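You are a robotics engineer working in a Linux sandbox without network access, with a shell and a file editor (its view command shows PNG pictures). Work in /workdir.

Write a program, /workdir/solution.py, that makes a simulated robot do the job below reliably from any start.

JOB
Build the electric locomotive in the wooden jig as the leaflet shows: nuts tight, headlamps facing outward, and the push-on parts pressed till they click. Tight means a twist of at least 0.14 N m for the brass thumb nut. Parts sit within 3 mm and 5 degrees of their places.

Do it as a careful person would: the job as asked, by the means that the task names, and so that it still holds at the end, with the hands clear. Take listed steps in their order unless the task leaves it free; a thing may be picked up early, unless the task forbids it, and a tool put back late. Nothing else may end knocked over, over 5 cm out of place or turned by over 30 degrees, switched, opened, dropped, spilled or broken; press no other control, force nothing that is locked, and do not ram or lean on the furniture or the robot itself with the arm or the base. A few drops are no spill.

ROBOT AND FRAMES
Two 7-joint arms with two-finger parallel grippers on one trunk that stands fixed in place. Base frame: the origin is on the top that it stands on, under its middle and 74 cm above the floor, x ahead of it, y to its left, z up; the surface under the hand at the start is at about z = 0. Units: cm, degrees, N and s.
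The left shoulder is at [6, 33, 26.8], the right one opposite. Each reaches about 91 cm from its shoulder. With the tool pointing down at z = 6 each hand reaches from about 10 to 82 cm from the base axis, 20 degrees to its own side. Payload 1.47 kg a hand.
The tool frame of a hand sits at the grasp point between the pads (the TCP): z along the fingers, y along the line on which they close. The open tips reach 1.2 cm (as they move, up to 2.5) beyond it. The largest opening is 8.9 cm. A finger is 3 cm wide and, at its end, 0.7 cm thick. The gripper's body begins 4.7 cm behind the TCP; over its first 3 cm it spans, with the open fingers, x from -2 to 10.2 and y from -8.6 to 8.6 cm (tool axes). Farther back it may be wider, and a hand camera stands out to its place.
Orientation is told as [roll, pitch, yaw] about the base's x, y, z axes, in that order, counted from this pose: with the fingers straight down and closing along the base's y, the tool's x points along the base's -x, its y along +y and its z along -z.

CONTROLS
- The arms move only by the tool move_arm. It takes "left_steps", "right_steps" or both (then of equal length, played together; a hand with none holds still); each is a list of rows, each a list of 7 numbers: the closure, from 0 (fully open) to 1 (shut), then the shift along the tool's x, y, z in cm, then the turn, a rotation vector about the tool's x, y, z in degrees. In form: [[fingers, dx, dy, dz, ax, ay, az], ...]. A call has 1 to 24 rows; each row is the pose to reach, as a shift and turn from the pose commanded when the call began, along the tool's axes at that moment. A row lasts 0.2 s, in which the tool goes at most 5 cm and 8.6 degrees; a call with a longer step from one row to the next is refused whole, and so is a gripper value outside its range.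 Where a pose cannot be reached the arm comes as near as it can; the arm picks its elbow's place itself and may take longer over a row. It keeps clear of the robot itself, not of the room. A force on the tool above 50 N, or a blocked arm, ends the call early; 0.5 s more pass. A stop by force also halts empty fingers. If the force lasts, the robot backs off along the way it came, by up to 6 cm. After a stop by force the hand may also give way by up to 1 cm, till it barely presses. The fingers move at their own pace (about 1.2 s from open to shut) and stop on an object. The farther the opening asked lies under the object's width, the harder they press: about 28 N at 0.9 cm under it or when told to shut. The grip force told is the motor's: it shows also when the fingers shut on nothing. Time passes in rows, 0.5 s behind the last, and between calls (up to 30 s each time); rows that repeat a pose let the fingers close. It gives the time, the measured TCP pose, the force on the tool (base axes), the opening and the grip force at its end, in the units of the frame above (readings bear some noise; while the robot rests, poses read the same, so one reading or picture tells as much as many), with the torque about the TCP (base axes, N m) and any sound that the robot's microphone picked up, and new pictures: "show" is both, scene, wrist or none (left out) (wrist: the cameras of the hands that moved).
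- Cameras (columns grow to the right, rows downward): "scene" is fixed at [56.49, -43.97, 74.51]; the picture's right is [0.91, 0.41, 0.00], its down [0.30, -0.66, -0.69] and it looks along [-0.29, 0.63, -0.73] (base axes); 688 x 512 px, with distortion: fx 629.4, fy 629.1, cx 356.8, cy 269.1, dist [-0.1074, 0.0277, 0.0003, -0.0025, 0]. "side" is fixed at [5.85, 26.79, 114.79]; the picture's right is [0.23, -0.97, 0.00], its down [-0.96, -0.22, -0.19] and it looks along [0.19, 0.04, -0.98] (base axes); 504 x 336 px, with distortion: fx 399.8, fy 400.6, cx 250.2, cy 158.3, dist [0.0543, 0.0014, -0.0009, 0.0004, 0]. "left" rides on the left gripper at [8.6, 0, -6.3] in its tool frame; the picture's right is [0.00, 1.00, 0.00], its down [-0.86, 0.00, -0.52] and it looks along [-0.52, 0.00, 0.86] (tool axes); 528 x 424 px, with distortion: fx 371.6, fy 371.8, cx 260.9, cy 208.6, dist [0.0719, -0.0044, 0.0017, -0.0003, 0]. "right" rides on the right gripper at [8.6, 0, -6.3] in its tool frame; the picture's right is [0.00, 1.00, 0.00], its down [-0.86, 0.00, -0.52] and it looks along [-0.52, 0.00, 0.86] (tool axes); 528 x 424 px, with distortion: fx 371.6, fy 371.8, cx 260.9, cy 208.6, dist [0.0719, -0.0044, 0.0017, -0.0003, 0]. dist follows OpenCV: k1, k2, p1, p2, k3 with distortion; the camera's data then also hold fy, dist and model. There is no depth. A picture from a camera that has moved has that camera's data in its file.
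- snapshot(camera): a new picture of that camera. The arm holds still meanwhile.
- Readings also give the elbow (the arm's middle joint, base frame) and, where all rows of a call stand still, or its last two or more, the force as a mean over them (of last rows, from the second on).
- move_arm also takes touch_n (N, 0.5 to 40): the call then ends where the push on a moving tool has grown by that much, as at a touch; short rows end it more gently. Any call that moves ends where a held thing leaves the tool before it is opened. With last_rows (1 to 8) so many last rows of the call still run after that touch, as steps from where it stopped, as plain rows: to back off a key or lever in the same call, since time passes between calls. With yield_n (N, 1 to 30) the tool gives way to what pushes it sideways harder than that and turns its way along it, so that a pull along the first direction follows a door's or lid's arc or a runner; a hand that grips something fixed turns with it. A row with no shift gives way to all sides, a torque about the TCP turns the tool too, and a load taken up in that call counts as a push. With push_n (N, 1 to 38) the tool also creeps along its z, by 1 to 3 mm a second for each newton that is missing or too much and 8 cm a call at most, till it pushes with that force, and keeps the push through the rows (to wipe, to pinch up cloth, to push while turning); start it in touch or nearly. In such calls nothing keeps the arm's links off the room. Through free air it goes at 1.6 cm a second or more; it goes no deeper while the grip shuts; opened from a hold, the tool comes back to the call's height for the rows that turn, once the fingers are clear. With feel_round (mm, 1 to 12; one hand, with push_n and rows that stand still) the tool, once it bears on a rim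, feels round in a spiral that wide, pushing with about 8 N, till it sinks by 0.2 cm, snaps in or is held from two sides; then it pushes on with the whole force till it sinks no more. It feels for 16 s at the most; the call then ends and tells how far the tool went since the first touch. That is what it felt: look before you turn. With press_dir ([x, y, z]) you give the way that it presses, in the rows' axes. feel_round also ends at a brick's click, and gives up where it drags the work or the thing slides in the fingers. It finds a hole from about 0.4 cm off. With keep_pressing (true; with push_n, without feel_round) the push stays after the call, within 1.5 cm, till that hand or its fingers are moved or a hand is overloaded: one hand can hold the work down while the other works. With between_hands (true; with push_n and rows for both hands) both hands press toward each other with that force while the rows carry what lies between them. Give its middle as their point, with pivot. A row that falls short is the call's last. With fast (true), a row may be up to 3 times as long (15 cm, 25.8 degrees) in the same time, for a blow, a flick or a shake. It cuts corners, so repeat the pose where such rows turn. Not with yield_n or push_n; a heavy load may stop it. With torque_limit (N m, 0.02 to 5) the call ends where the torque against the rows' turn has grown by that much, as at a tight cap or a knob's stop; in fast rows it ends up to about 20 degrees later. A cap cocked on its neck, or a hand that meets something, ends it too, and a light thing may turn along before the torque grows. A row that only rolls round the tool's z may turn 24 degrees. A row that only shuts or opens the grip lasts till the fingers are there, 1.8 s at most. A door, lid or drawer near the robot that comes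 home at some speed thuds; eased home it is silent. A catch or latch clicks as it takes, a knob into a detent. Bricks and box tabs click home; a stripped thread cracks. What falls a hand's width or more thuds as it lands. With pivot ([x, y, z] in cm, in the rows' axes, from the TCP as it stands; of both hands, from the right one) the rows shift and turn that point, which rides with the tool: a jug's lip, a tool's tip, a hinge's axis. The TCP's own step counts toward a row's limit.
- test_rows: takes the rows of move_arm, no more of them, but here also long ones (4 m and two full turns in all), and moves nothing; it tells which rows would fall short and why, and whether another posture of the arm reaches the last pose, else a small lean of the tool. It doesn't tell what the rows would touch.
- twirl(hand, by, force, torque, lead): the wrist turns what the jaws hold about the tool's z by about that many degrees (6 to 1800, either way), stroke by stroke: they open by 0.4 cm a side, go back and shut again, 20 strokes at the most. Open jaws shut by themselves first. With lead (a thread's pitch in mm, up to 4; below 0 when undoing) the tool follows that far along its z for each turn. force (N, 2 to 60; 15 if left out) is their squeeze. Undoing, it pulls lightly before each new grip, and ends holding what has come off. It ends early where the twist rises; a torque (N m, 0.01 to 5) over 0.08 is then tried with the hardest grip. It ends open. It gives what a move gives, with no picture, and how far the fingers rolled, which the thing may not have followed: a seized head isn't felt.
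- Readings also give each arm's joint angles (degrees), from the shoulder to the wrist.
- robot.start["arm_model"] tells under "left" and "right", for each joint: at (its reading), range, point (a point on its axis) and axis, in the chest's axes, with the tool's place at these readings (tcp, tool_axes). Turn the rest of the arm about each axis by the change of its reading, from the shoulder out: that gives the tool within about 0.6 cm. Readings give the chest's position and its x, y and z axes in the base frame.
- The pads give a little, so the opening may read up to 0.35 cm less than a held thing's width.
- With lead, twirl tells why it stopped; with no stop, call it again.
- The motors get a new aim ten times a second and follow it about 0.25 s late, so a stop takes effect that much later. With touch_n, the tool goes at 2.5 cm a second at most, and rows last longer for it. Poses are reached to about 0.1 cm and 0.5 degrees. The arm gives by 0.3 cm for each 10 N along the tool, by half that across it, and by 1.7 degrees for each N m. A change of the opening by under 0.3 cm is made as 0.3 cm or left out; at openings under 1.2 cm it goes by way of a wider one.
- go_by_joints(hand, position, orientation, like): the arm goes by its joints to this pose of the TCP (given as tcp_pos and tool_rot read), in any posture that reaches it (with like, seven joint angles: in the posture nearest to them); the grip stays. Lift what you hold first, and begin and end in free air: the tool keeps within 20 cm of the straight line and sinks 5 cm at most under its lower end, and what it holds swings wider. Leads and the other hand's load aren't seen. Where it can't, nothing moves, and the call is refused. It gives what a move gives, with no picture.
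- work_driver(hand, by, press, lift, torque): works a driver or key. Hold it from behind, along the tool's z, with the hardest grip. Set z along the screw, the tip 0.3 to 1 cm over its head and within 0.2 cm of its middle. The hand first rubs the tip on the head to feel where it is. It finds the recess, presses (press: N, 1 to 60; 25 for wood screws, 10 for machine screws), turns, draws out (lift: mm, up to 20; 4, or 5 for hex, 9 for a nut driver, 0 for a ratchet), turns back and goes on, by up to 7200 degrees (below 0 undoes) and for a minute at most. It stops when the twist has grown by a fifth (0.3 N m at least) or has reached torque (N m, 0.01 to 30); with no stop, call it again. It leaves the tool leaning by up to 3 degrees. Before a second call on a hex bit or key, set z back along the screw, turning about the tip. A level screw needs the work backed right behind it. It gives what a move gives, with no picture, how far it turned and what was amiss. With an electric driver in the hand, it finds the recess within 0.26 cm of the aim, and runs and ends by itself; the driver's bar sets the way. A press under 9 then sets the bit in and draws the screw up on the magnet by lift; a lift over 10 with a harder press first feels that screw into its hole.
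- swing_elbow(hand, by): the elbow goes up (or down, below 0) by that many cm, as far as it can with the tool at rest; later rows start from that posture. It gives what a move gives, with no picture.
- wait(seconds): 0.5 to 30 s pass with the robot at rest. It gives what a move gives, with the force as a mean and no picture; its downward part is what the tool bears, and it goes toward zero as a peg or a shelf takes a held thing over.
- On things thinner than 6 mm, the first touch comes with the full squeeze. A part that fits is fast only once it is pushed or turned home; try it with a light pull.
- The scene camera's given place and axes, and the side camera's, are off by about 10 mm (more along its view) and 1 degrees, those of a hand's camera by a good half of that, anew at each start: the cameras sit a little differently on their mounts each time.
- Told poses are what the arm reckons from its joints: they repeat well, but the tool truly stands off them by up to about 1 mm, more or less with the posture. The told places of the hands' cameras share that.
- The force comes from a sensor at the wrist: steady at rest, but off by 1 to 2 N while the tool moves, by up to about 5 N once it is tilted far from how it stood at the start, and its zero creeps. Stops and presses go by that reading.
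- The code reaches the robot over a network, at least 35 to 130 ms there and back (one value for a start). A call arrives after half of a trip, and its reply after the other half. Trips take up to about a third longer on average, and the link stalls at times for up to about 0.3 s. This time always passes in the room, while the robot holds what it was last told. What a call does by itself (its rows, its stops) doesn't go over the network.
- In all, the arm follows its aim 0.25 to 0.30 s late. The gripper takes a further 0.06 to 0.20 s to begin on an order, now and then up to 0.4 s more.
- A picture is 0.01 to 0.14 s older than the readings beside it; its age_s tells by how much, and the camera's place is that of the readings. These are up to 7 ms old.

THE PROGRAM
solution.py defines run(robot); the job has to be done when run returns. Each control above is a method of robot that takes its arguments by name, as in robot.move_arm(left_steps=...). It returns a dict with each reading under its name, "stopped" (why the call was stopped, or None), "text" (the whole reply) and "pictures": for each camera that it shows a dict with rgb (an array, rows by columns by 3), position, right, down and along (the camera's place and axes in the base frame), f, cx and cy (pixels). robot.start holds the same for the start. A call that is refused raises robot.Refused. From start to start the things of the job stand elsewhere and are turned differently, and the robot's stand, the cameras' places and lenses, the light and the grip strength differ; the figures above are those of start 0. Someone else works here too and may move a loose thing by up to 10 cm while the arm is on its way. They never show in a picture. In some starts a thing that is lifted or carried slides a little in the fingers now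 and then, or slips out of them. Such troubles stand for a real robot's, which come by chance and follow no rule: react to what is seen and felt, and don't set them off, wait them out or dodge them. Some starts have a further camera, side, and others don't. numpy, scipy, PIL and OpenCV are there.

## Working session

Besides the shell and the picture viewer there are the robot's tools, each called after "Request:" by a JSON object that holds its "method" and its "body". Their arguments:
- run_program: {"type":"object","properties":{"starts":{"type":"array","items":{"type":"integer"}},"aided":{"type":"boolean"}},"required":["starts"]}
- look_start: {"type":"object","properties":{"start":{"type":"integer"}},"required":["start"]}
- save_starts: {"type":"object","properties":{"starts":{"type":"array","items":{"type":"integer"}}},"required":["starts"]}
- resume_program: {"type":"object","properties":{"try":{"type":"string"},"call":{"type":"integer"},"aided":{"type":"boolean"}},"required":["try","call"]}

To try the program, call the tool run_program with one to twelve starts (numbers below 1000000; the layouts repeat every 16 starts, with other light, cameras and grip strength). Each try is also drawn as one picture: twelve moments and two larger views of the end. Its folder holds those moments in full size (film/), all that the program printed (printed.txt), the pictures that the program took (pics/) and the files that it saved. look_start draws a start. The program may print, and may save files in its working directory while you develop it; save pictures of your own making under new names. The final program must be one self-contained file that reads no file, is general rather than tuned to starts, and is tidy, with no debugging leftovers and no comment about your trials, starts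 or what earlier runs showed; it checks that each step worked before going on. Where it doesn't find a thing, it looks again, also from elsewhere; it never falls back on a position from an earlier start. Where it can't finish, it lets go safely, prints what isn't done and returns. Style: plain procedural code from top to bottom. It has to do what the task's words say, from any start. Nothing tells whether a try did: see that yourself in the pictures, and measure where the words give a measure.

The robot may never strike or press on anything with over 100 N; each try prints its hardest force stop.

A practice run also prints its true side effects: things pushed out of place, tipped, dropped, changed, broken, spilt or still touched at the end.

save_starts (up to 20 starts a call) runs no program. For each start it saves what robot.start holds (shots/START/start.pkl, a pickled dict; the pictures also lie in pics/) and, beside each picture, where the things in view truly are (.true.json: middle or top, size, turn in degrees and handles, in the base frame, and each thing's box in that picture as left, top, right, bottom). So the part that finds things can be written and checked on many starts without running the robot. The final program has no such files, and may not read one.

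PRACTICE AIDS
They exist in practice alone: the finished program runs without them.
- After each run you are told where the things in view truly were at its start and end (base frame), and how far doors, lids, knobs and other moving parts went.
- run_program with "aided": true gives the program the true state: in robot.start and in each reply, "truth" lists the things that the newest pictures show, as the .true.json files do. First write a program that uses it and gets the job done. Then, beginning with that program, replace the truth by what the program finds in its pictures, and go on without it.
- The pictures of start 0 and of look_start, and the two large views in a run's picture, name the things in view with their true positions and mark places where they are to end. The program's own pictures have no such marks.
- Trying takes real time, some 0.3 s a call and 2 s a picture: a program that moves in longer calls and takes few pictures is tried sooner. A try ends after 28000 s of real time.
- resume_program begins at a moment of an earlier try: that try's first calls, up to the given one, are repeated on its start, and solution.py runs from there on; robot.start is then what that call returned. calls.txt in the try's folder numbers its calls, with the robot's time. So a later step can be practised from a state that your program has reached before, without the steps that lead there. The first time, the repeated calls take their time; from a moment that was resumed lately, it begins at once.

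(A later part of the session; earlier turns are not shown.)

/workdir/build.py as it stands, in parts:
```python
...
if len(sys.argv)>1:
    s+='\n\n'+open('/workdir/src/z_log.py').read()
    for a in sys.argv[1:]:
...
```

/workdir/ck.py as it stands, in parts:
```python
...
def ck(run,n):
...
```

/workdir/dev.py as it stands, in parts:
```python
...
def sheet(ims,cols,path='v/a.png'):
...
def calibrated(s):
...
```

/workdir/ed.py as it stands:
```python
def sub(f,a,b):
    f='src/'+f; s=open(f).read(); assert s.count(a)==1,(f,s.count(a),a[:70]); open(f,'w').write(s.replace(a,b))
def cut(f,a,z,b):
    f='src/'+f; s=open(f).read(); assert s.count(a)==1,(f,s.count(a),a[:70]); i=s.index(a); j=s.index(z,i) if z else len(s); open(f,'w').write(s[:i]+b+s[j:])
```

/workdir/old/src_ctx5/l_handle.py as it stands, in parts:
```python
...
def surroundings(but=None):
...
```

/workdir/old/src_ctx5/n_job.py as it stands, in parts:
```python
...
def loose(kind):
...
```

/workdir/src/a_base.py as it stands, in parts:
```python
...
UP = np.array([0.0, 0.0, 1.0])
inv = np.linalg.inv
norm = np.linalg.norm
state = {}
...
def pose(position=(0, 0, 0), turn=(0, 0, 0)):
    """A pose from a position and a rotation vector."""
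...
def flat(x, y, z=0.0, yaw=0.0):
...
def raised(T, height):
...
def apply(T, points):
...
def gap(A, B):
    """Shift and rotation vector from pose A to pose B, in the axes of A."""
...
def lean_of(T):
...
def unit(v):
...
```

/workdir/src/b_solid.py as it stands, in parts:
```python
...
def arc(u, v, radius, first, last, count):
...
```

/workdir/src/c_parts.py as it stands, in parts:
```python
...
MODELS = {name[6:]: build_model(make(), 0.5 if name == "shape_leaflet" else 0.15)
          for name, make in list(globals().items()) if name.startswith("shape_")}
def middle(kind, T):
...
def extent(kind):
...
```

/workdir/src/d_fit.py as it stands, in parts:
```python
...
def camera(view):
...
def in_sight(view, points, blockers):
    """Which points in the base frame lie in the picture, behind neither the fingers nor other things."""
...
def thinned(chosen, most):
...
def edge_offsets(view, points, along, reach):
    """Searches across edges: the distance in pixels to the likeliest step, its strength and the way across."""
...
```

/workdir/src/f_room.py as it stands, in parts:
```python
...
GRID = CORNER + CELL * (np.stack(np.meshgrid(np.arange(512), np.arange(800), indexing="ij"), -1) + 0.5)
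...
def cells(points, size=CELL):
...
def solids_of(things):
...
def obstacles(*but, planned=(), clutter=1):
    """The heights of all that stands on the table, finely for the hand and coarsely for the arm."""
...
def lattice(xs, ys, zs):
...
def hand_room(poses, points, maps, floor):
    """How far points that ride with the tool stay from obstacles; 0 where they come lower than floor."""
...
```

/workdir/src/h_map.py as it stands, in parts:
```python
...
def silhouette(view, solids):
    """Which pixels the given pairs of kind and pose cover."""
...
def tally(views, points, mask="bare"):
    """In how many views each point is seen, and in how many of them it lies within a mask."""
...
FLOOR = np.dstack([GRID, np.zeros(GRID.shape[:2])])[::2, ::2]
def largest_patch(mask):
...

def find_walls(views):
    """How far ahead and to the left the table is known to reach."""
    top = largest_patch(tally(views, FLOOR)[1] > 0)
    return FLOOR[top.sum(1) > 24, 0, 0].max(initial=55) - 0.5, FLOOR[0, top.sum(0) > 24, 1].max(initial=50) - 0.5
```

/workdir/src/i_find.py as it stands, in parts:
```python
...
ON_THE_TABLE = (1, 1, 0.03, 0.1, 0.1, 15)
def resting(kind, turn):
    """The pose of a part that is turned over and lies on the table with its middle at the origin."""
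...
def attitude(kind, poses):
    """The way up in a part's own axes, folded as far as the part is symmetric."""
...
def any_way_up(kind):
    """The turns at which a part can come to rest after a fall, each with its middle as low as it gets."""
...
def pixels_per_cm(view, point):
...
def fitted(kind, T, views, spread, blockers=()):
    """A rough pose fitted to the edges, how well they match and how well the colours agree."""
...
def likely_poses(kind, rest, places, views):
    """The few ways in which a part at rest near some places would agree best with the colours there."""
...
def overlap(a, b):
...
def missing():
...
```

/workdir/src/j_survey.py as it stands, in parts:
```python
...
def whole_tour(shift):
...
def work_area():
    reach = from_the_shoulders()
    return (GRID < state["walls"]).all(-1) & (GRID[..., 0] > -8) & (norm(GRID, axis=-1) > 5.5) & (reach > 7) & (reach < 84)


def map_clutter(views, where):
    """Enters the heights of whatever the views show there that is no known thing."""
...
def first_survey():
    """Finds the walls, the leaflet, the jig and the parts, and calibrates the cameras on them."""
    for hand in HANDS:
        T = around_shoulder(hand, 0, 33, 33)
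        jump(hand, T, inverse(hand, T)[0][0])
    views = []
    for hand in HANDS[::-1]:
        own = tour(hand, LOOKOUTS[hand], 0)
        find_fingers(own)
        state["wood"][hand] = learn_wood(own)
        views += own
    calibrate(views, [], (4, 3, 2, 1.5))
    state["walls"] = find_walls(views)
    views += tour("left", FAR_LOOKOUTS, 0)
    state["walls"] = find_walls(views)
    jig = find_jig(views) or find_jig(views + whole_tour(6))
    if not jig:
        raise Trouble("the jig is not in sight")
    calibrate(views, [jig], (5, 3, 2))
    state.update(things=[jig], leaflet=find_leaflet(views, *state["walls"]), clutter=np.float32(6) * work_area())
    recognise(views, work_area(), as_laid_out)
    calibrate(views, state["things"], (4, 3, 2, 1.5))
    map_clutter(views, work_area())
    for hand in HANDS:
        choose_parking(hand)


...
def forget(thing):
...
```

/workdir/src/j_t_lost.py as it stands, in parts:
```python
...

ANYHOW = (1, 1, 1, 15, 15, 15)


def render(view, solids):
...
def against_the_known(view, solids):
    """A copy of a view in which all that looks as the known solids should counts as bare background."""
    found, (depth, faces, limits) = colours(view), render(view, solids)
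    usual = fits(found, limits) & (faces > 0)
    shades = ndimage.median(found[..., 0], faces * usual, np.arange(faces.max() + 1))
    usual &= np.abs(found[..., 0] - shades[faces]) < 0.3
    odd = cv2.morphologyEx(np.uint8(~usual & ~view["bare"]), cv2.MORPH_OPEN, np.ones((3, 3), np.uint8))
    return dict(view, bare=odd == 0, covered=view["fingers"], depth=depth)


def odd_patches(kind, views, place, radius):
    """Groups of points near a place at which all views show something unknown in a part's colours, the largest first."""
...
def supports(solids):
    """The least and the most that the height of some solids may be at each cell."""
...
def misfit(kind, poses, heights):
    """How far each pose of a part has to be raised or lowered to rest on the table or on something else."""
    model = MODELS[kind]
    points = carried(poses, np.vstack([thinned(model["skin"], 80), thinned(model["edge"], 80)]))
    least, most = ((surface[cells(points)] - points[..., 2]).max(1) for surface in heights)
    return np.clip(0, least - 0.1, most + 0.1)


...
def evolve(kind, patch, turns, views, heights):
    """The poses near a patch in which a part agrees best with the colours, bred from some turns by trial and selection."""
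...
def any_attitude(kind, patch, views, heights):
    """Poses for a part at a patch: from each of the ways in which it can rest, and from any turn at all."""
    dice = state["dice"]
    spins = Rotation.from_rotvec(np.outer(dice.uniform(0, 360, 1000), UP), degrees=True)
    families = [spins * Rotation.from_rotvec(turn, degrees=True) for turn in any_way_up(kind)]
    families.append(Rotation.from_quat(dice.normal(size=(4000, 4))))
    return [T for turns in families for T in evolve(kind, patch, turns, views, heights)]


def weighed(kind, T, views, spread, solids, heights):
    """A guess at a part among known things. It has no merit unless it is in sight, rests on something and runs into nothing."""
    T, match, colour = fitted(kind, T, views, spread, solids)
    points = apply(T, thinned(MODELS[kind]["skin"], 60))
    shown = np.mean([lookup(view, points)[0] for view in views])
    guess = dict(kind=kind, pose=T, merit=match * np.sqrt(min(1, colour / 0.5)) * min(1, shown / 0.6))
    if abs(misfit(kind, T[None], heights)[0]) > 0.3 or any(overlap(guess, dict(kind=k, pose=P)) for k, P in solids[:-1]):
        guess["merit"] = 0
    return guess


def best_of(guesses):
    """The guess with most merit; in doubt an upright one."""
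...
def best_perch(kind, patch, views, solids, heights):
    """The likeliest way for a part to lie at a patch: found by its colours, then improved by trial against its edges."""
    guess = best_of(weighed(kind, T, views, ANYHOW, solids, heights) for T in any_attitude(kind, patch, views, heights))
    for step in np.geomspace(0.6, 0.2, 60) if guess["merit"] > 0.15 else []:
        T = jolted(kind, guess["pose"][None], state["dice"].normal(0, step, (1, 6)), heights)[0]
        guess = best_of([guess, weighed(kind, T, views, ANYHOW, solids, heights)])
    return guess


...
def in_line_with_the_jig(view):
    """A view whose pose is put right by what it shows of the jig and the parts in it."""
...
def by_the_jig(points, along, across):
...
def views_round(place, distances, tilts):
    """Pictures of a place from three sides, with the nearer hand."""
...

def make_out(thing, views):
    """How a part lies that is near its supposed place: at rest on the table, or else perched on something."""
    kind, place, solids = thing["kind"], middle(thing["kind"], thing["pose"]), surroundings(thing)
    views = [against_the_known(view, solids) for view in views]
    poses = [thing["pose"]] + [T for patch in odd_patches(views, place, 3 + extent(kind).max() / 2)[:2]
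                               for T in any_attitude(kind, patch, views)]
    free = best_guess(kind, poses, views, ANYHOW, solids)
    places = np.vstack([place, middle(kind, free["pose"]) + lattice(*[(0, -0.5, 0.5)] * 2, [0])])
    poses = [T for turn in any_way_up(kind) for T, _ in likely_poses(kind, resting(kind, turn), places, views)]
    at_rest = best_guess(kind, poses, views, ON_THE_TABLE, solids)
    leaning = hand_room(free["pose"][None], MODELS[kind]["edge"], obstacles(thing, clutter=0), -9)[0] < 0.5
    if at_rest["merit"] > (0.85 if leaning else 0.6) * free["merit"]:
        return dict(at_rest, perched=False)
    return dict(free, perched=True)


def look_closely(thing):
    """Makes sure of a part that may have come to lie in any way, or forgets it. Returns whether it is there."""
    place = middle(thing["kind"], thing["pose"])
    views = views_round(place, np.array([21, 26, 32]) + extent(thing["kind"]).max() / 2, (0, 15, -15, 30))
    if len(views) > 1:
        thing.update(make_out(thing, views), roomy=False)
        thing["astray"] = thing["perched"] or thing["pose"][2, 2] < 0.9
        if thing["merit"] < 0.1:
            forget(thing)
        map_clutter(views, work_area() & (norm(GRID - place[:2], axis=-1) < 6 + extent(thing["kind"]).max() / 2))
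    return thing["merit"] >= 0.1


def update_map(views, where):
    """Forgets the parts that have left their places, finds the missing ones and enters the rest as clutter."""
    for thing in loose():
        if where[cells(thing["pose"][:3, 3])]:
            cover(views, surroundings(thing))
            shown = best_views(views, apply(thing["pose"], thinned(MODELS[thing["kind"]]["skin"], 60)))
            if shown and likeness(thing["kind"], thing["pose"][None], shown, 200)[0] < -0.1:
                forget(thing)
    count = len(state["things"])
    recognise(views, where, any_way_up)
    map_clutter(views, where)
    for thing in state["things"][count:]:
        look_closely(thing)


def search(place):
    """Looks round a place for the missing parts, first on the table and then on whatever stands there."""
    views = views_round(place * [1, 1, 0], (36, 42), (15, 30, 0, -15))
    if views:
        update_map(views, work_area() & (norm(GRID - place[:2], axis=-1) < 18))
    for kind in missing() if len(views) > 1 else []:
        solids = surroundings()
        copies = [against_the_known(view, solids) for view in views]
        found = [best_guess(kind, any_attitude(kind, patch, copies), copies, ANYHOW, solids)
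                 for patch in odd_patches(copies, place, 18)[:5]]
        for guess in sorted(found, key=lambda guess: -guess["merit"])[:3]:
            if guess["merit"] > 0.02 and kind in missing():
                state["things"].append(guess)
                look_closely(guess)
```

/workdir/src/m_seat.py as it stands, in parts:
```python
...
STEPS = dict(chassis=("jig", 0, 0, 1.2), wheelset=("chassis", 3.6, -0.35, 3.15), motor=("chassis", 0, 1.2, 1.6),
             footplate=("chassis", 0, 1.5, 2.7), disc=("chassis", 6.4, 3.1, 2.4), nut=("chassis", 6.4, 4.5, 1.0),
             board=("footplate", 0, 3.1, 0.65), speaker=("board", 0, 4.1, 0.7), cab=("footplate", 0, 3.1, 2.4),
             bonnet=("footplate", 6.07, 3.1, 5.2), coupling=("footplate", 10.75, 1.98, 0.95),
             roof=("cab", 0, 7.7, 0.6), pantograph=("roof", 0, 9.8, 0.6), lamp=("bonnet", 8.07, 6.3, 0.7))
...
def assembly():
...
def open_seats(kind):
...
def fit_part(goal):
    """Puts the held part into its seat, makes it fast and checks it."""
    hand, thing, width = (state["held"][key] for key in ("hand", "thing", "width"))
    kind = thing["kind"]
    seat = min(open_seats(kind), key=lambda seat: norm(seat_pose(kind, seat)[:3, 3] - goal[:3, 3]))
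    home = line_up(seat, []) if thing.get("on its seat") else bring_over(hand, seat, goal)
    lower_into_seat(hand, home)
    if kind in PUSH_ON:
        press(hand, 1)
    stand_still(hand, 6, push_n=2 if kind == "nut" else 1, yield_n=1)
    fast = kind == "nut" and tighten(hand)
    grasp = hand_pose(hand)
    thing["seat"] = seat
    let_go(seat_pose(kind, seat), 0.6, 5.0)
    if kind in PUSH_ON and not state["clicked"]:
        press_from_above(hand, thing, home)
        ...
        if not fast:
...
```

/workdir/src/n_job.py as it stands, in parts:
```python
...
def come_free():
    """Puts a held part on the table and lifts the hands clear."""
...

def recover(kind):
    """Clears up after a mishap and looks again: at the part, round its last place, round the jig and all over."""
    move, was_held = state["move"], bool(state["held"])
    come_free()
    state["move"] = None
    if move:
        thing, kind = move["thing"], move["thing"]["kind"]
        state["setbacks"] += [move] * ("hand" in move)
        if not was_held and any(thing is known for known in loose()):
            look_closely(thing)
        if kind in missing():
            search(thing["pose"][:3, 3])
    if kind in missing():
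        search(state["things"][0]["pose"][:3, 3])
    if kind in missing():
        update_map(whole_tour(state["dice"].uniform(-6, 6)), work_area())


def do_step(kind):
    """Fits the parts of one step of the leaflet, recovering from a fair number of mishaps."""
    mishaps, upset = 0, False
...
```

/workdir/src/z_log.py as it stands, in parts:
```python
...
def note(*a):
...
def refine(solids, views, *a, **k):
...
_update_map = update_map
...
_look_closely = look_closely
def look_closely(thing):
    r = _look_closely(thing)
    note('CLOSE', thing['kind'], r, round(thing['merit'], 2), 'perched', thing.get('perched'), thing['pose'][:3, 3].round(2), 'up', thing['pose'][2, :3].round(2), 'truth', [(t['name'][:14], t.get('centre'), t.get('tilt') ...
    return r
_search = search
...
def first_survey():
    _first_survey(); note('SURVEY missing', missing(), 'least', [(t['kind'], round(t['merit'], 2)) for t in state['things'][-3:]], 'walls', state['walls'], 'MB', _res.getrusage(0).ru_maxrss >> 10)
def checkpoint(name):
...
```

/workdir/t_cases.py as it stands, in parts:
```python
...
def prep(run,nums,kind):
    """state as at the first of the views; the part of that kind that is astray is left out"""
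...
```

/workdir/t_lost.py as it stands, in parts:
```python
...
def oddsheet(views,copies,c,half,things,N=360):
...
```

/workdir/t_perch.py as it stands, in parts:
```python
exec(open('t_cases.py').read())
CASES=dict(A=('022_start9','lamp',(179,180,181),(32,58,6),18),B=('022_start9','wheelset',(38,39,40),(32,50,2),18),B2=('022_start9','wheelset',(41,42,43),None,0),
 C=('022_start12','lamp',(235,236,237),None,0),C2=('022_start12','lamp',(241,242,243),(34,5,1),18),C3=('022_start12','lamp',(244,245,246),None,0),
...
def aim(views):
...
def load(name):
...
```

View /workdir/v/a.png

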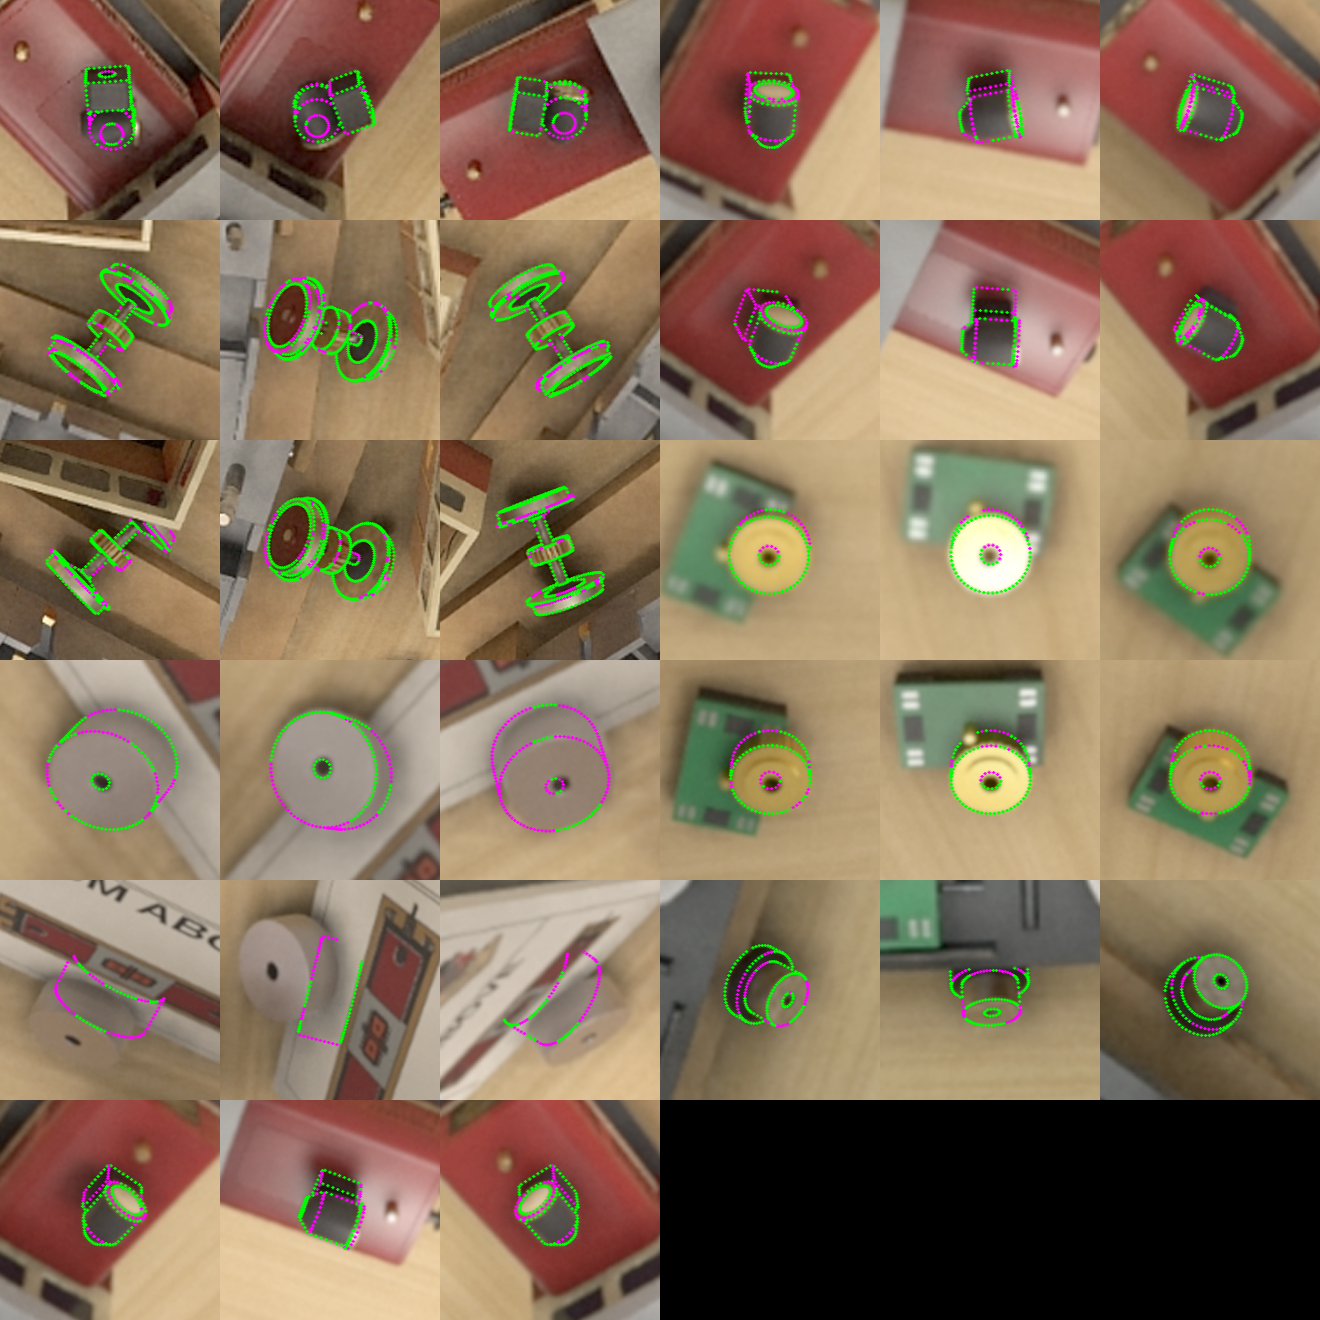

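```bash
cd /workdir; cat > e1.py <<'E'
from ed import *
sub('j_t_lost.py','''    return dict(view, bare=odd == 0, covered=view["fingers"], depth=depth)''','''    printed = silhouette(view, [("leaflet", state["leaflet"] @ flat(-1.0, y)) for y in (-1, 1)])
    useless = view["fingers"] | (printed > 0)
    return dict(view, bare=odd == 0, fingers=useless, covered=useless, screened=useless, depth=depth)''')
sub('j_t_lost.py','"""A copy of a view in which all that looks as the known solids should counts as bare background."""','"""A copy of a view in which all that looks as the known solids should counts as bare, and the leaflet as unseen."""')
cut('j_t_lost.py','def make_out(thing, views):','def update_map(views, where):','''def on_a_seat(kind, views, place, radius):
    """A part that views show in or just over one of its open seats near a place. None if there is none."""
    found = []
    for seat in (seat_pose(kind, seat) for seat in open_seats(kind)):
        for height in np.arange(0, min(STEPS[kind][3], 2.7), 0.25) if norm((seat[:3, 3] - place)[:2]) < radius else []:
            T = raised(seat, height)
            change, match = refine([(kind, T)], views, (0.1, 0.1, 0.1, 1, 1, 2), (3, 2, 1.5, 1.2), solids_of(assembly()), 600, T)
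            shown = np.mean([in_sight(view, apply(T, thinned(MODELS[kind]["skin"], 60)), ()) for view in views])
            found.append(dict(kind=kind, pose=change @ T, merit=match * (shown > 0.4), perched=True, threaded=True))
    return best_of(found) if best_of(found)["merit"] > 0.42 else None


def nut_as_it_lies(T, views):
    """A nut that lies flat looks alike either way up, but for the rim of its collar, which shows when that is on top."""
    if abs(T[2, 2]) < 0.9:
        return T
    over = pose((0, 0, 1.1), (180, 0, 0))
    T = T if T[2, 2] > 0 else T @ over
    ring, strengths = np.insert(arc(0, 0, 0.76, 0, 350, 36), 2, 1.0, 1), []
    for view in views:
        near = ring[ring[:, :2] @ unit(apply(inv(T), camera(view)[:3, 3])[:2]) > 0.4]
        reach = 0.12 * pixels_per_cm(view, T[:3, 3])
        strengths.append(np.median(edge_offsets(view, apply(T, near), unit(np.cross(UP, near)) @ T[:3, :3].T, reach)[1]))
    return T @ over if np.median(strengths) > 0.03 else T


def make_out(thing, views):
    """How a part lies that is near its supposed place: at rest on the table, or else perched on something."""
    kind, place, solids = thing["kind"], middle(thing["kind"], thing["pose"]), surroundings(thing)
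    views, heights = [against_the_known(view, solids) for view in views], supports(solids[:-1])
    patches_near = odd_patches(kind, views, place, 3 + extent(kind).max() / 2)[:3]
    free = best_of([weighed(kind, thing["pose"], views, ANYHOW, solids, heights)]
                   + [best_perch(kind, patch, views, solids, heights) for patch in patches_near])
    places = np.vstack([place, middle(kind, free["pose"]) + lattice(*[(0, -0.5, 0.5)] * 2, [0])])
    poses = [T for turn in any_way_up(kind) for T, _ in likely_poses(kind, resting(kind, turn), places, views)]
    at_rest = best_of(weighed(kind, T, views, ON_THE_TABLE, solids, heights) for T in poses)
    leaning = hand_room(free["pose"][None], MODELS[kind]["edge"], obstacles(thing, clutter=0), -9)[0] < 0.5
    perched = at_rest["merit"] < (0.85 if leaning else 0.6) * free["merit"]
    guess = dict(free if perched else at_rest, perched=perched, threaded=False)
    return dict(guess, pose=nut_as_it_lies(guess["pose"], views)) if kind == "nut" else guess


def look_closely(thing, least=DOUBTFUL):
    """Makes sure of a part that may have come to lie in any way, or forgets it. Returns whether it is there."""
    kind, place = thing["kind"], middle(thing["kind"], thing["pose"])
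    views = views_round(place, np.array([21, 26, 32]) + extent(kind).max() / 2, (0, 15, -15, 30))
    if len(views) < 2:
        return True
    thing.update(on_a_seat(kind, views, thing["pose"][:3, 3], 3) or make_out(thing, views), roomy=False)
    thing["astray"] = thing["perched"] or thing["pose"][2, 2] < 0.9
    if thing["merit"] < least:
        forget(thing)
    map_clutter(views, work_area() & (norm(GRID - place[:2], axis=-1) < 6 + extent(kind).max() / 2))
    return thing["merit"] >= least


''')
sub('j_t_lost.py','ANYHOW = (1, 1, 1, 15, 15, 15)\n','ANYHOW = (1, 1, 1, 15, 15, 15)\nSURE, DOUBTFUL = 0.42, 0.27  # the merits at which a part counts as found\n')
sub('j_t_lost.py','def update_map(views, where):','def update_map(views, where, least=SURE):')
sub('j_t_lost.py','''    for thing in state["things"][count:]:
        look_closely(thing)''','''    for thing in state["things"][count:]:
        look_closely(thing, least)''')
sub('j_t_lost.py','best_of(found)["merit"] > 0.42','best_of(found)["merit"] > SURE')
cut('j_t_lost.py','def search(place):',None,'''def search(kind, place, least):
    """Looks round a place for a missing part: at its seats, on the table and on whatever stands there."""
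    views = views_round(place * [1, 1, 0], (36, 42), (15, 30, 0, -15))
    if views:
        state["things"] += filter(None, [on_a_seat(kind, views, place, 18)])
        update_map(views, work_area() & (norm(GRID - place[:2], axis=-1) < 18), least)
    if len(views) > 1 and kind in missing():
        solids = surroundings()
        views, heights = [against_the_known(view, solids) for view in views], supports(solids[:-1])
        found = [best_perch(kind, patch, views, solids, heights) for patch in odd_patches(kind, views, place, 18)[:8]]
        for guess in sorted(found, key=lambda guess: -guess["merit"])[:3]:
            if guess["merit"] > 0.6 * least and kind in missing():
                state["things"].append(guess)
                look_closely(guess, least)
''')
cut('n_job.py','def recover(kind):','def do_step(kind):','''def recover(kind):
    """Clears up after a mishap and looks again: at the part, round its last place, round the jig and all over."""
    move, was_held, places = state["move"], bool(state["held"]), [state["things"][0]["pose"][:3, 3]]
    come_free()
    state["move"] = None
    if move:
        thing, kind = move["thing"], move["thing"]["kind"]
        state["setbacks"] += [move] * ("hand" in move)
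        places.insert(0, thing["pose"][:3, 3])
        if not was_held and any(thing is known for known in loose()):
            look_closely(thing, SURE)
    for least in (SURE, DOUBTFUL):
        for place in places:
            if kind in missing():
                search(kind, place, least)
        if kind in missing():
            update_map(whole_tour(state["dice"].uniform(-6, 6)), work_area(), least)


''')
import re
for f in ('l_handle.py','m_seat.py','n_job.py','j_t_lost.py'):
    s=open('src/'+f).read().replace('"on its seat"','"on_seat"').replace('threaded=','on_seat='); open('src/'+f,'w').write(s)
sub('z_log.py','''def update_map(views, where):
    before = list(state['things']); _update_map(views, where)''','''def update_map(views, where, *a):
    before = list(state['things']); _update_map(views, where, *a)''')
sub('z_log.py','''def look_closely(thing):
    r = _look_closely(thing)''','''def look_closely(thing, *a):
    r = _look_closely(thing, *a)''')
sub('z_log.py',"'perched', thing.get('perched'),","'SEAT' if thing.get('on_seat') else 'perched' if thing.get('perched') else 'rest',")
sub('z_log.py','''def search(place):
    note('SEARCH', place.round(1), missing()); _search(place); note('SEARCHED missing', missing())''','''def search(kind, place, least):
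    note('SEARCH', place.round(1), missing(), least); _search(kind, place, least); note('SEARCHED missing', missing(), [(t['kind'], round(t['merit'], 2), t['pose'][:3, 3].round(2)) for t in loose() if t.get('on_seat')])
_touch_up = touch_up
def touch_up(thing, view):
    T = thing['pose']; r = _touch_up(thing, view); note('TOUCH_UP', thing['kind'], r, gap(T, thing['pose'])); return r
_shift = shift_of_assembly
def shift_of_assembly(views):
    change, match = _shift(views); J = assembly()[0]['pose']; note('shift', views[-1]['hand'], round(match, 2), gap(J, change @ J)[[0, 1, 5]]); return change, match''')
E
python e1.py; cat > t.py <<'E'
exec(open('t_perch.py').read().split("if __name__")[0])
import itertools
res=[]
for run in sys.argv[1:]:
    L=open(f'runs/{run}/log.txt').read().split('\n'); n=0; done=set()
    for i,l in enumerate(L):
        if 'CLOSE' in l and ' True ' in l:
            kind=l.split()[4]; nums=[int(re.search(r'view (\d+)',x)[1]) for x in L[max(0,i-25):i] if '  view' in x and 'views_round' in x][-3:]
            if len(nums)<3: continue
            views,tr=prep(run,nums,kind); c=aim(views); key=(kind,*(c/2).round())
            if key in done or (kind=='pantograph' and c[0]>50): continue
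            done.add(key)
            T=min([T for k,T in views[0]['things'] if k==kind],key=lambda T:norm(middle(kind,T)-c))
            near=[t for t in loose(kind) if norm(middle(kind,t['pose'])-c)<2]
            for t in near: forget(t)
            thing=dict(kind=kind,pose=T); state['things'].append(thing); t0=time.process_time()
            if by_the_jig(c,16,9): views=[in_line_with_the_jig(v) for v in views]
            g=on_a_seat(kind,views,T[:3,3],3) or make_out(thing,views)
            tt=[(p,a) for p,a in tr.items() if norm(np.array(p)-c)<4]
            print(run[-2:],nums[0],kind,'%.2f'%g['merit'],'SEAT' if g['on_seat'] else 'perch' if g['perched'] else 'rest',middle(kind,g['pose']).round(1),int(lean_of(g['pose'])),tt,'| was',l.split()[6],l.split()[8][0],'%ds'%(time.process_time()-t0),flush=True)
E
python t.py 022_start8 022_start9 022_start10 022_start14 > a.txt 2>&1 & python t.py 022_start11 022_start12 022_start13 022_start15; wait; cat a.txt
```

```text
11 48 footplate 0.64 rest [ 32.5 -25.5   1.1] 0 [((32.5, -25.4, 1.1), 0)] | was 0.54 F 16s
11 61 disc 0.54 perch [51.  -9.8  1.7] 47 [((51.0, -9.6, 1.7), 48)] | was 0.17 T 12s
11 67 disc 0.70 rest [43.7 -6.9  0.6] 0 [((43.7, -6.7, 0.7), 0)] | was 0.45 F 5s
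11 93 board 0.75 rest [44.2 -4.2  0.8] 0 [((44.2, -4.1, 0.9), 0)] | was 0.52 F 27s
11 109 cab 0.82 rest [44.6  3.7  2.6] 0 [((44.6, 3.6, 2.6), 0)] | was 0.59 F 13s
11 140 roof 0.68 rest [18.2 -0.1  1.3] 0 [] | was 0.6 F 17s
11 157 pantograph 0.00 rest [0.  0.  1.3] 0 [] | was 0.21 T 1s
12 25 wheelset 0.54 rest [16.9  4.1  1.5] 0 [((16.8, 4.2, 1.5), 57)] | was 0.37 F 18s
12 48 footplate 0.53 rest [ 41.6 -14.6   1.1] 0 [] | was 0.41 F 16s
12 80 nut 0.65 perch [38.8 31.2  1.5] 179 [((38.6, 31.2, 1.6), 180)] | was 0.49 T 8s
12 83 nut 0.63 rest [41.6 39.6  0.5] 179 [((41.4, 39.6, 0.6), 180)] | was 0.59 F 6s
12 119 bonnet 0.66 rest [42.7  4.3  1.7] 172 [((42.6, 4.3, 1.7), 172)] | was 0.57 F 20s
12 130 bonnet 0.58 rest [45.4  4.3  3.2] 90 [((45.3, 4.4, 3.1), 90)] | was 0.55 F 14s
12 136 bonnet 0.60 rest [45.4  4.4  2. ] 0 [((45.3, 4.4, 2.0), 0)] | was 0.57 F 27s
12 172 lamp 0.64 rest [ 28.3 -17.4   0.5] 89 [] | was 0.56 F 10s
12 178 lamp 0.62 rest [ 28.1 -17.3   0.6] 89 [] | was 0.54 F 10s
12 192 lamp 0.57 rest [ 44.4 -21.4   0.6] 90 [] | was 0.51 F 8s
12 224 lamp 0.54 rest [32.8 -9.3  1. ] 0 [] | was 0.43 F 10s
12 235 lamp 0.51 perch [31.9  5.4  9.9] 0 [] | was 0.11 T 22s
12 238 lamp 0.48 perch [31.9  5.8  9.9] 0 [] | was 0.04 T 19s
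12 247 lamp 0.55 rest [44.7  0.1  0.9] 0 [] | was 0.52 T 9s
13 47 disc 0.66 rest [53.1 26.3  0.7] 0 [((53.1, 26.4, 0.7), 0)] | was 0.46 F 9s
13 50 speaker 0.69 rest [55.7 20.8  0.7] 0 [((55.7, 20.8, 0.7), 0)] | was 0.53 F 12s
13 73 nut 0.70 rest [47.5  8.5  0.5] 0 [((47.5, 8.5, 0.6), 0)] | was 0.62 F 8s
13 87 board 0.00 rest [0.  0.  0.8] 0 [] | was 0.05 T 1s
13 137 board 0.34 rest [ 29.4 -64.9   0.9] 0 [] | was 0.14 T 21s
13 140 board 0.36 rest [ 29.4 -64.9   0.9] 0 [] | was 0.14 T 23s
13 143 board 0.31 rest [ 29.4 -65.    0.9] 0 [] | was 0.18 T 14s
13 149 board 0.31 rest [ 36.8 -63.5   1.3] 90 [] | was 0.15 T 28s
13 158 board 0.32 rest [ 37.  -62.8   1.3] 90 [] | was 0.1 T 19s
13 164 board 0.42 rest [ 36.6 -69.5   1.3] 90 [] | was 0.19 F 21s
13 180 board 0.30 perch [ 49.5 -86.6   1.7] 119 [] | was 0.1 T 10s
13 186 board 0.00 rest [0.  0.  0.8] 0 [] | was 0.14 T 1s
13 189 board 0.00 rest [0.  0.  0.8] 0 [] | was 0.16 T 1s
13 192 board 0.00 rest [0.  0.  0.8] 0 [] | was 0.16 T 1s
13 195 board 0.00 rest [0.  0.  0.8] 0 [] | was 0.13 T 1s
15 57 nut 0.59 rest [22.  -1.6  1. ] 89 [((22.0, -1.7, 1.1), 90)] | was 0.48 F 11s
15 69 nut 0.67 rest [45.9  1.1  0.5] 0 [((45.9, 1.0, 0.6), 0)] | was 0.55 F 9s
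15 103 bonnet 0.41 rest [20.6 -7.6  2.1] 89 [((21.1, -8.0, 1.8), 153)] | was 0.59 T 10s
15 106 bonnet 0.65 rest [45.8  0.3  2.2] 89 [((45.8, 0.4, 2.2), 90)] | was 0.64 F 9s
15 134 coupling 0.68 SEAT [31.9  8.3  5.3] 0 [((31.9, 8.2, 5.3), 0)] | was 0.26 T 2s
15 143 coupling 0.30 perch [30.7 -5.5 10.1] 63 [] | was 0.1 T 16s
15 146 coupling 0.00 rest [0.6 0.  0.8] 0 [] | was 0.0 T 1s
15 149 coupling 0.00 rest [0.6 0.  0.8] 0 [] | was 0.0 T 1s
15 155 coupling 0.00 rest [0.6 0.  0.8] 0 [] | was 0.0 T 1s
15 180 coupling 0.00 rest [0.6 0.  0.8] 0 [] | was 0.08 T 3s
15 183 coupling 0.00 rest [0.6 0.  0.8] 0 [] | was 0.0 T 1s
15 186 coupling 0.00 rest [0.6 0.  0.8] 0 [] | was 0.12 T 7s
15 189 coupling 0.00 rest [0.6 0.  0.8] 0 [] | was 0.12 T 7s
15 198 coupling 0.00 rest [0.6 0.  0.8] 0 [] | was 0.11 T 8s
Still running in the background as job /tmp/bash_jobs.1000/d82ebbe90729 (pid 9955).
```

```bash
cd /workdir; sleep 120; cat a.txt | cut -c1-130
```

```text
t8 16 chassis 0.69 rest [50.  22.4  1.2] 89 [((50.0, 22.5, 1.2), 90)] | was 0.59 F 23s
t8 22 chassis 0.77 rest [44.4 43.1  1.2] 90 [((44.4, 43.2, 1.2), 90)] | was 0.62 F 23s
t8 34 chassis 0.71 rest [16.7 -8.5  2.8] 0 [((16.6, -8.4, 2.8), 0)] | was 0.42 F 16s
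t8 48 wheelset 0.67 rest [45.7  9.6  1.5] 0 [((45.8, 9.6, 1.4), 11)] | was 0.48 F 9s
t8 93 nut 0.90 SEAT [31.9 -4.6  8.1] 0 [((32.0, -4.4, 8.1), 0)] | was 0 T 2s
t8 117 nut 0.67 rest [45.5 -4.7  0.6] 0 [((45.4, -4.6, 0.6), 0)] | was 0.6 F 8s
t8 123 nut 0.88 SEAT [31.9 -4.5  8.1] 0 [((32.0, -4.4, 8.1), 0)] | was 0.2 T 2s
t8 129 nut 0.35 perch [34.4 -5.9  7.8] 86 [((34.4, -5.4, 9.4), 5)] | was 0.16 T 11s
t8 132 nut 0.60 rest [ 46.1 -11.8   0.6] 0 [((46.0, -11.7, 0.6), 0)] | was 0.58 F 10s
t8 138 nut 0.80 rest [45.1  2.8  0.6] 0 [((45.1, 2.9, 0.6), 0)] | was 0.55 F 7s
t8 159 nut 0.65 rest [ 45.1 -15.5   0.6] 0 [((44.9, -15.3, 0.6), 0)] | was 0.62 F 6s
t8 171 nut 0.68 rest [ 45.  -14.4   0.6] 0 [((44.8, -14.3, 0.6), 0)] | was 0.68 F 7s
t9 29 wheelset 0.00 rest [0.  0.  1.4] 0 [] | was 0.1 T 7s
t9 35 wheelset 0.00 rest [0.  0.  1.4] 0 [] | was 0.07 T 8s
t9 41 wheelset 0.75 perch [36.  54.8  1.9] 27 [((35.8, 54.9, 2.0), 28)] | was 0.23 T 11s
t9 53 wheelset 0.62 rest [16.8 58.2  1.4] 0 [((16.7, 58.3, 1.5), 51)] | was 0.45 F 7s
t9 113 board 0.68 rest [47.8 86.5  0.8] 0 [((47.8, 86.7, 0.9), 0)] | was 0.5 F 8s
t9 127 speaker 0.53 rest [45.8 48.9  0.7] 0 [((45.8, 49.0, 0.7), 0)] | was 0.51 F 11s
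t9 182 lamp 0.30 perch [32.6 62.   6.7] 36 [] | was 0.19 T 23s
t9 185 lamp 0.21 perch [33.7 62.3  6.8] 87 [] | was 0.1 T 18s
t9 197 lamp 0.00 rest [-0.1  0.   1. ] 0 [] | was 0.12 T 1s
t9 200 lamp 0.00 rest [-0.1  0.   1. ] 0 [] | was 0.17 T 1s
t9 203 lamp 0.00 rest [-0.1  0.   1. ] 0 [] | was 0.19 T 2s
t9 206 lamp 0.00 rest [-0.1  0.   1. ] 0 [] | was 0.18 F 2s
t9 220 lamp 0.00 rest [-0.1  0.   1. ] 0 [] | was 0.19 F 1s
t9 223 lamp 0.00 rest [-0.1  0.   1. ] 0 [] | was 0.15 F 1s
10 43 motor 0.00 rest [0. 0. 1.] 0 [] | was 0.09 T 11s
10 46 motor 0.00 rest [0. 0. 1.] 0 [] | was 0.09 T 13s
10 49 motor 0.00 rest [0. 0. 1.] 0 [] | was 0.13 T 15s
10 52 motor 0.00 rest [40.1  9.1  0.9] 90 [] | was 0.1 T 14s
10 58 motor 0.00 rest [41.2  5.4  0.8] 89 [] | was 0.09 T 13s
10 61 motor 0.00 rest [0. 0. 1.] 0 [] | was 0.13 T 1s
10 64 motor 0.00 rest [0. 0. 1.] 0 [] | was 0.18 T 8s
10 67 motor 0.00 rest [0. 0. 1.] 0 [] | was 0.11 T 1s
10 70 motor 0.00 rest [0. 0. 1.] 0 [] | was 0.11 T 5s
10 73 motor 0.00 rest [0. 0. 1.] 0 [] | was 0.11 T 9s
10 76 motor 0.00 rest [0. 0. 1.] 0 [] | was 0.12 T 2s
10 79 motor 0.00 rest [0. 0. 1.] 0 [] | was 0.12 T 5s
10 82 motor 0.00 rest [0. 0. 1.] 0 [] | was 0.17 T 6s
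10 88 motor 0.00 rest [0. 0. 1.] 0 [] | was 0.1 T 1s
14 38 motor 0.63 rest [33.1 31.2  0.9] 0 [((33.1, 31.2, 1.0), 0)] | was 0.47 F 9s
14 84 speaker 0.63 rest [48.5 -8.2  1. ] 71 [((48.4, -8.3, 1.0), 69)] | was 0.58 F 7s
14 90 speaker 0.65 rest [46.2 -8.   0.7] 0 [((46.1, -8.1, 0.7), 0)] | was 0.53 F 7s
14 140 pantograph 0.60 rest [ 29.8 -44.3   1.3] 0 [] | was 0.48 F 26s
```

```bash
cd /workdir; cat > e1.py <<'E'
from ed import *
sub('j_t_lost.py','''    families = [spins * Rotation.from_rotvec(turn, degrees=True) for turn in any_way_up(kind)]
    families.append(Rotation.from_quat(dice.normal(size=(4000, 4))))
    return [T for turns in families for T in evolve(kind, patch, turns, views, heights)]''','''    families = [(spins * Rotation.from_rotvec(turn, degrees=True), heights) for turn in any_way_up(kind)]
    families += [(Rotation.from_quat(dice.normal(size=(4000, 4))), limits) for limits in (heights, (0, heights[1]))]
    return [T for turns, limits in families for T in evolve(kind, patch, turns, views, limits)]''')
sub('j_t_lost.py','''    least, most = ((surface[cells(points)] - points[..., 2]).max(1) for surface in heights)''','''    least, most = ((np.broadcast_to(surface, GRID.shape[:2])[cells(points)] - points[..., 2]).max(1) for surface in heights)''')
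sub('j_t_lost.py','if abs(misfit(kind, T[None], heights)[0]) > 0.3 or','if abs(misfit(kind, T[None], (0, heights[1]))[0]) > 0.3 or')
sub('j_t_lost.py','''state["dice"].normal(0, step, (1, 6)), heights)[0]''','''state["dice"].normal(0, step, (1, 6)), (0, heights[1]))[0]''')
sub('j_t_lost.py','(0.85 if leaning else 0.6)','(0.9 if leaning else 0.7)')
sub('../t_perch.py',"CASES=dict(","CASES=dict(G=('022_start15','bonnet',(103,104,105),None,0),H=('022_start8','nut',(129,130,131),None,0),")
E
python e1.py; cat > t.py <<'E'
exec(open('t_perch.py').read().split("if __name__")[0])
name=sys.argv[1]
kind,views,c,r,tr=load(name); S=surroundings(); C=[against_the_known(v,S) for v in views]; P=odd_patches(kind,C,c,r); H=supports(S[:-1]); print([len(p) for p in P],tr)
G=[]
for T in any_attitude(kind,P[0],C,H)[::2]:
    U,m,col=fitted(kind,T,C,ANYHOW,S); G.append((m,dict(kind=kind,pose=U)))
    print(U[2,:3].round(1),middle(kind,U).round(1),'match %.2f col %.2f mis %.2f %.2f'%(m,col,misfit(kind,U[None],H)[0],misfit(kind,U[None],(0,H[1]))[0]),[k for k,P_ in S[:-1] if overlap(G[-1][1],dict(kind=k,pose=P_))])
g=max(G,key=lambda g:g[0])[1]; sheet(oddsheet(views,C,c,6,[g],300),3)
E
python t.py G
```

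```text
[2482] {(21.1, -8.0, 1.8): 153, (26.4, -42.3, 2.0): 0}
[0.  0.4 0.9] [21.  -7.7  2.6] match 0.52 col 0.94 mis 0.08 0.08 []
[-0.   0.4  0.9] [21.  -7.8  2.3] match 0.55 col 0.94 mis 0.22 0.22 []
[-1.  -0.  -0.2] [20.9 -6.7  2.8] match 0.21 col 0.74 mis 0.41 0.41 []
[-1. -0.  0.] [21.5 -7.6  3.1] match 0.15 col 0.64 mis 0.00 0.00 []
[ 1.  0. -0.] [21.  -6.8  3. ] match 0.18 col 0.70 mis 0.08 0.08 []
[ 1.   0.1 -0.1] [21.  -6.5  3.2] match 0.18 col 0.68 mis 0.00 0.00 []
[-0.  1.  0.] [21.3 -8.2  2.1] match 0.19 col 0.91 mis 0.01 0.01 []
[0. 1. 0.] [21.3 -8.2  2.3] match 0.30 col 0.90 mis 0.00 0.00 []
[ 0. -1. -0.] [20.7 -7.5  2.1] match 0.39 col 0.88 mis 0.11 0.11 []
[-0.  -1.   0.1] [21.3 -8.2  2. ] match 0.28 col 0.89 mis 0.27 0.27 []
[-0.  -0.5 -0.9] [21.1 -8.   1.6] match 0.66 col 0.98 mis 0.15 0.15 []
[ 0.1  0.5 -0.9] [21.1 -8.   1.8] match 0.56 col 0.98 mis 0.18 0.18 []
[ 0.1 -0.2  1. ] [20.9 -7.8  2.5] match 0.39 col 0.95 mis 0.00 0.00 []
[ 0.  -0.4  0.9] [20.9 -7.8  2.6] match 0.51 col 0.95 mis 0.11 0.11 []
[ 0.1  0.4 -0.9] [21.2 -8.   1.8] match 0.55 col 0.98 mis 0.11 0.11 []
[-0.1 -0.   1. ] [21.  -8.   2.5] match 0.30 col 0.89 mis -0.02 -0.02 []
```

View /workdir/v/a.png

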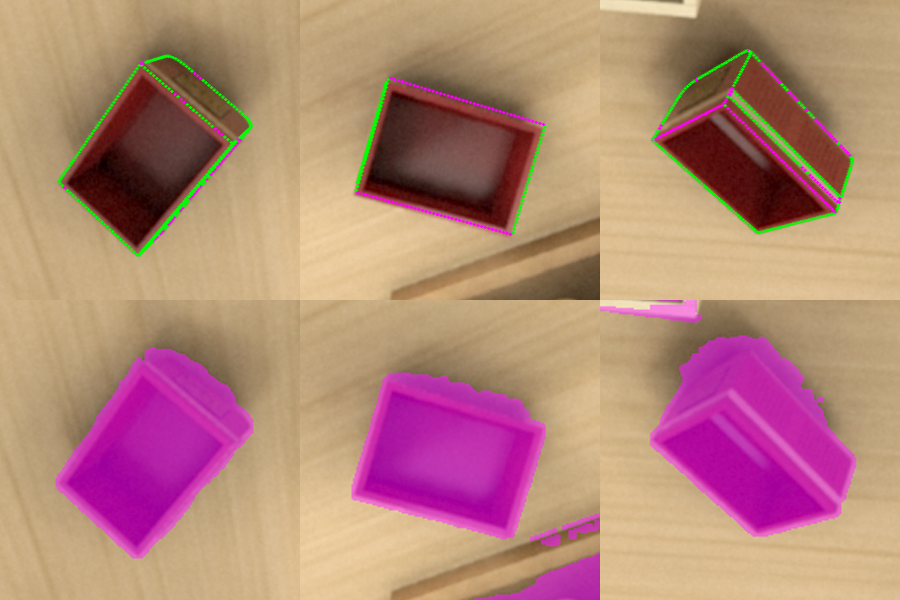

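```bash
cd /workdir; cat > e1.py <<'E'
from ed import *
sub('j_t_lost.py','''    leaning = hand_room(free["pose"][None], MODELS[kind]["edge"], obstacles(thing, clutter=0), -9)[0] < 0.5
    perched = at_rest["merit"] < (0.9 if leaning else 0.7) * free["merit"]
''','''    leaning = hand_room(free["pose"][None], MODELS[kind]["edge"], obstacles(thing, clutter=0), -9)[0] < 0.5
    shift = norm(middle(kind, free["pose"]) - middle(kind, at_rest["pose"]))
    differ = shift > 0.3 or norm(attitude(kind, free["pose"]) - attitude(kind, at_rest["pose"])) > 0.12
    perched = differ and at_rest["merit"] < (0.92 if leaning else 0.8) * free["merit"]
''')
cut('h_map.py','def find_walls(views):',None,'''def find_table(views):
    """Notes how far the table is known to reach: to the walls ahead and on the left, and to its edge on the right."""
    top = largest_patch(tally(views, FLOOR)[1] > 0)
    xs, ys = FLOOR[top.sum(1) > 24, 0, 0], FLOOR[0, top.sum(0) > 24, 1]
    state.update(walls=(xs.max(initial=55) - 0.5, ys.max(initial=50) - 0.5), edge=ys.min(initial=-50) + 1.5)
''')
s=open('src/j_survey.py').read().replace('state["walls"] = find_walls(views)','find_table(views)')
s=s.replace('''    return (GRID < state["walls"]).all(-1) & (GRID[..., 0] > -8) & (norm''','''    on_top = (GRID < state["walls"]).all(-1) & (GRID > (-8, state["edge"])).all(-1)
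    return on_top & (norm''')
open('src/j_survey.py','w').write(s)
sub('../ck.py',"    line=[l","    state.setdefault('edge',-84); state.setdefault('clicked',False)\n    line=[l")
sub('z_log.py',"state['walls'], 'MB'","state['walls'], state['edge'], 'MB'")
E
python e1.py; cat > t.py <<'E'
exec(open('dev.py').read())
for s in range(16):
    V,things=calibrated(s); find_table(V); print(s,np.round(state['walls']),state['edge'],'part y min',round(min(t['pose'][1,3] for t in things)),end=' | ')
E
python t.py; grep -n "find_walls\|walls" t_plan.py t_mock.py | head
```

```text
0 [74. 96.] -71.375 part y min -11 | 1 [64. 62.] -69.875 part y min -45 | 2 [74. 97.] -55.375 part y min -16 | 3 [74. 61.] -74.375 part y min -52 | 4 [74. 57.] -74.375 part y min -46 | 5 [69. 72.] -72.375 part y min -37 | 6 [74. 67.] -70.875 part y min -43 | 7 [74. 57.] -73.875 part y min -54 | 8 [73. 66.] -69.375 part y min -47 | 9 [ 74. 103.] -72.875 part y min 7 | 10 [69. 82.] -69.375 part y min -26 | 11 [74. 67.] -71.875 part y min -43 | 12 [74. 77.] -71.875 part y min -34 | 13 [74. 62.] -73.875 part y min -47 | 14 [74. 72.] -72.375 part y min -41 | 15 [74. 62.] -73.875 part y min -42 | t_plan.py:5:        V,th=calibrated(s); D=pickle.load(open('db.pkl','rb'))[s]; state.update(things=th,leaflet=D['leaflet'],walls=D['walls']); state['clutter']=np.float32(6)*work_area()
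```

```bash
cd /workdir; N=320 python show.py 022_start13 137r 149r 164r; sed -i "s/walls=D\['walls'\])/walls=D['walls'],edge=-70)/" t_plan.py; grep -n "def scene" -A8 t_plan.py | head -14
```

```text
2:def scene(s):
3-    f=f'ck/scene{s}.pkl'
4-    if not os.path.exists(f):
5-        V,th=calibrated(s); D=pickle.load(open('db.pkl','rb'))[s]; state.update(things=th,leaflet=D['leaflet'],walls=D['walls'],edge=-70); state['clutter']=np.float32(6)*work_area()
6-        map_clutter(V,work_area()); pickle.dump({k:v for k,v in state.items()},open(f,'wb'))
7-    state.update(pickle.load(open(f,'rb')),setbacks=[]); state['things'][0]['seat']=np.eye(4); state.update(held=None,parking={}); [choose_parking(h) for h in HANDS]; return state['things']
8-def top(c,half=9,extra=(),N=360):
9-    im=np.full((N,N,3),255,np.uint8); px=lambda P:np.c_[N/2-(P[:,1]-c[1])*N/2/half,N/2-(P[:,0]-c[0])*N/2/half]
10-    h=np.maximum(state['clutter'],(fixed_room(np.insert(GRID,2,1,-1))<0)*12); sel=h>0
```

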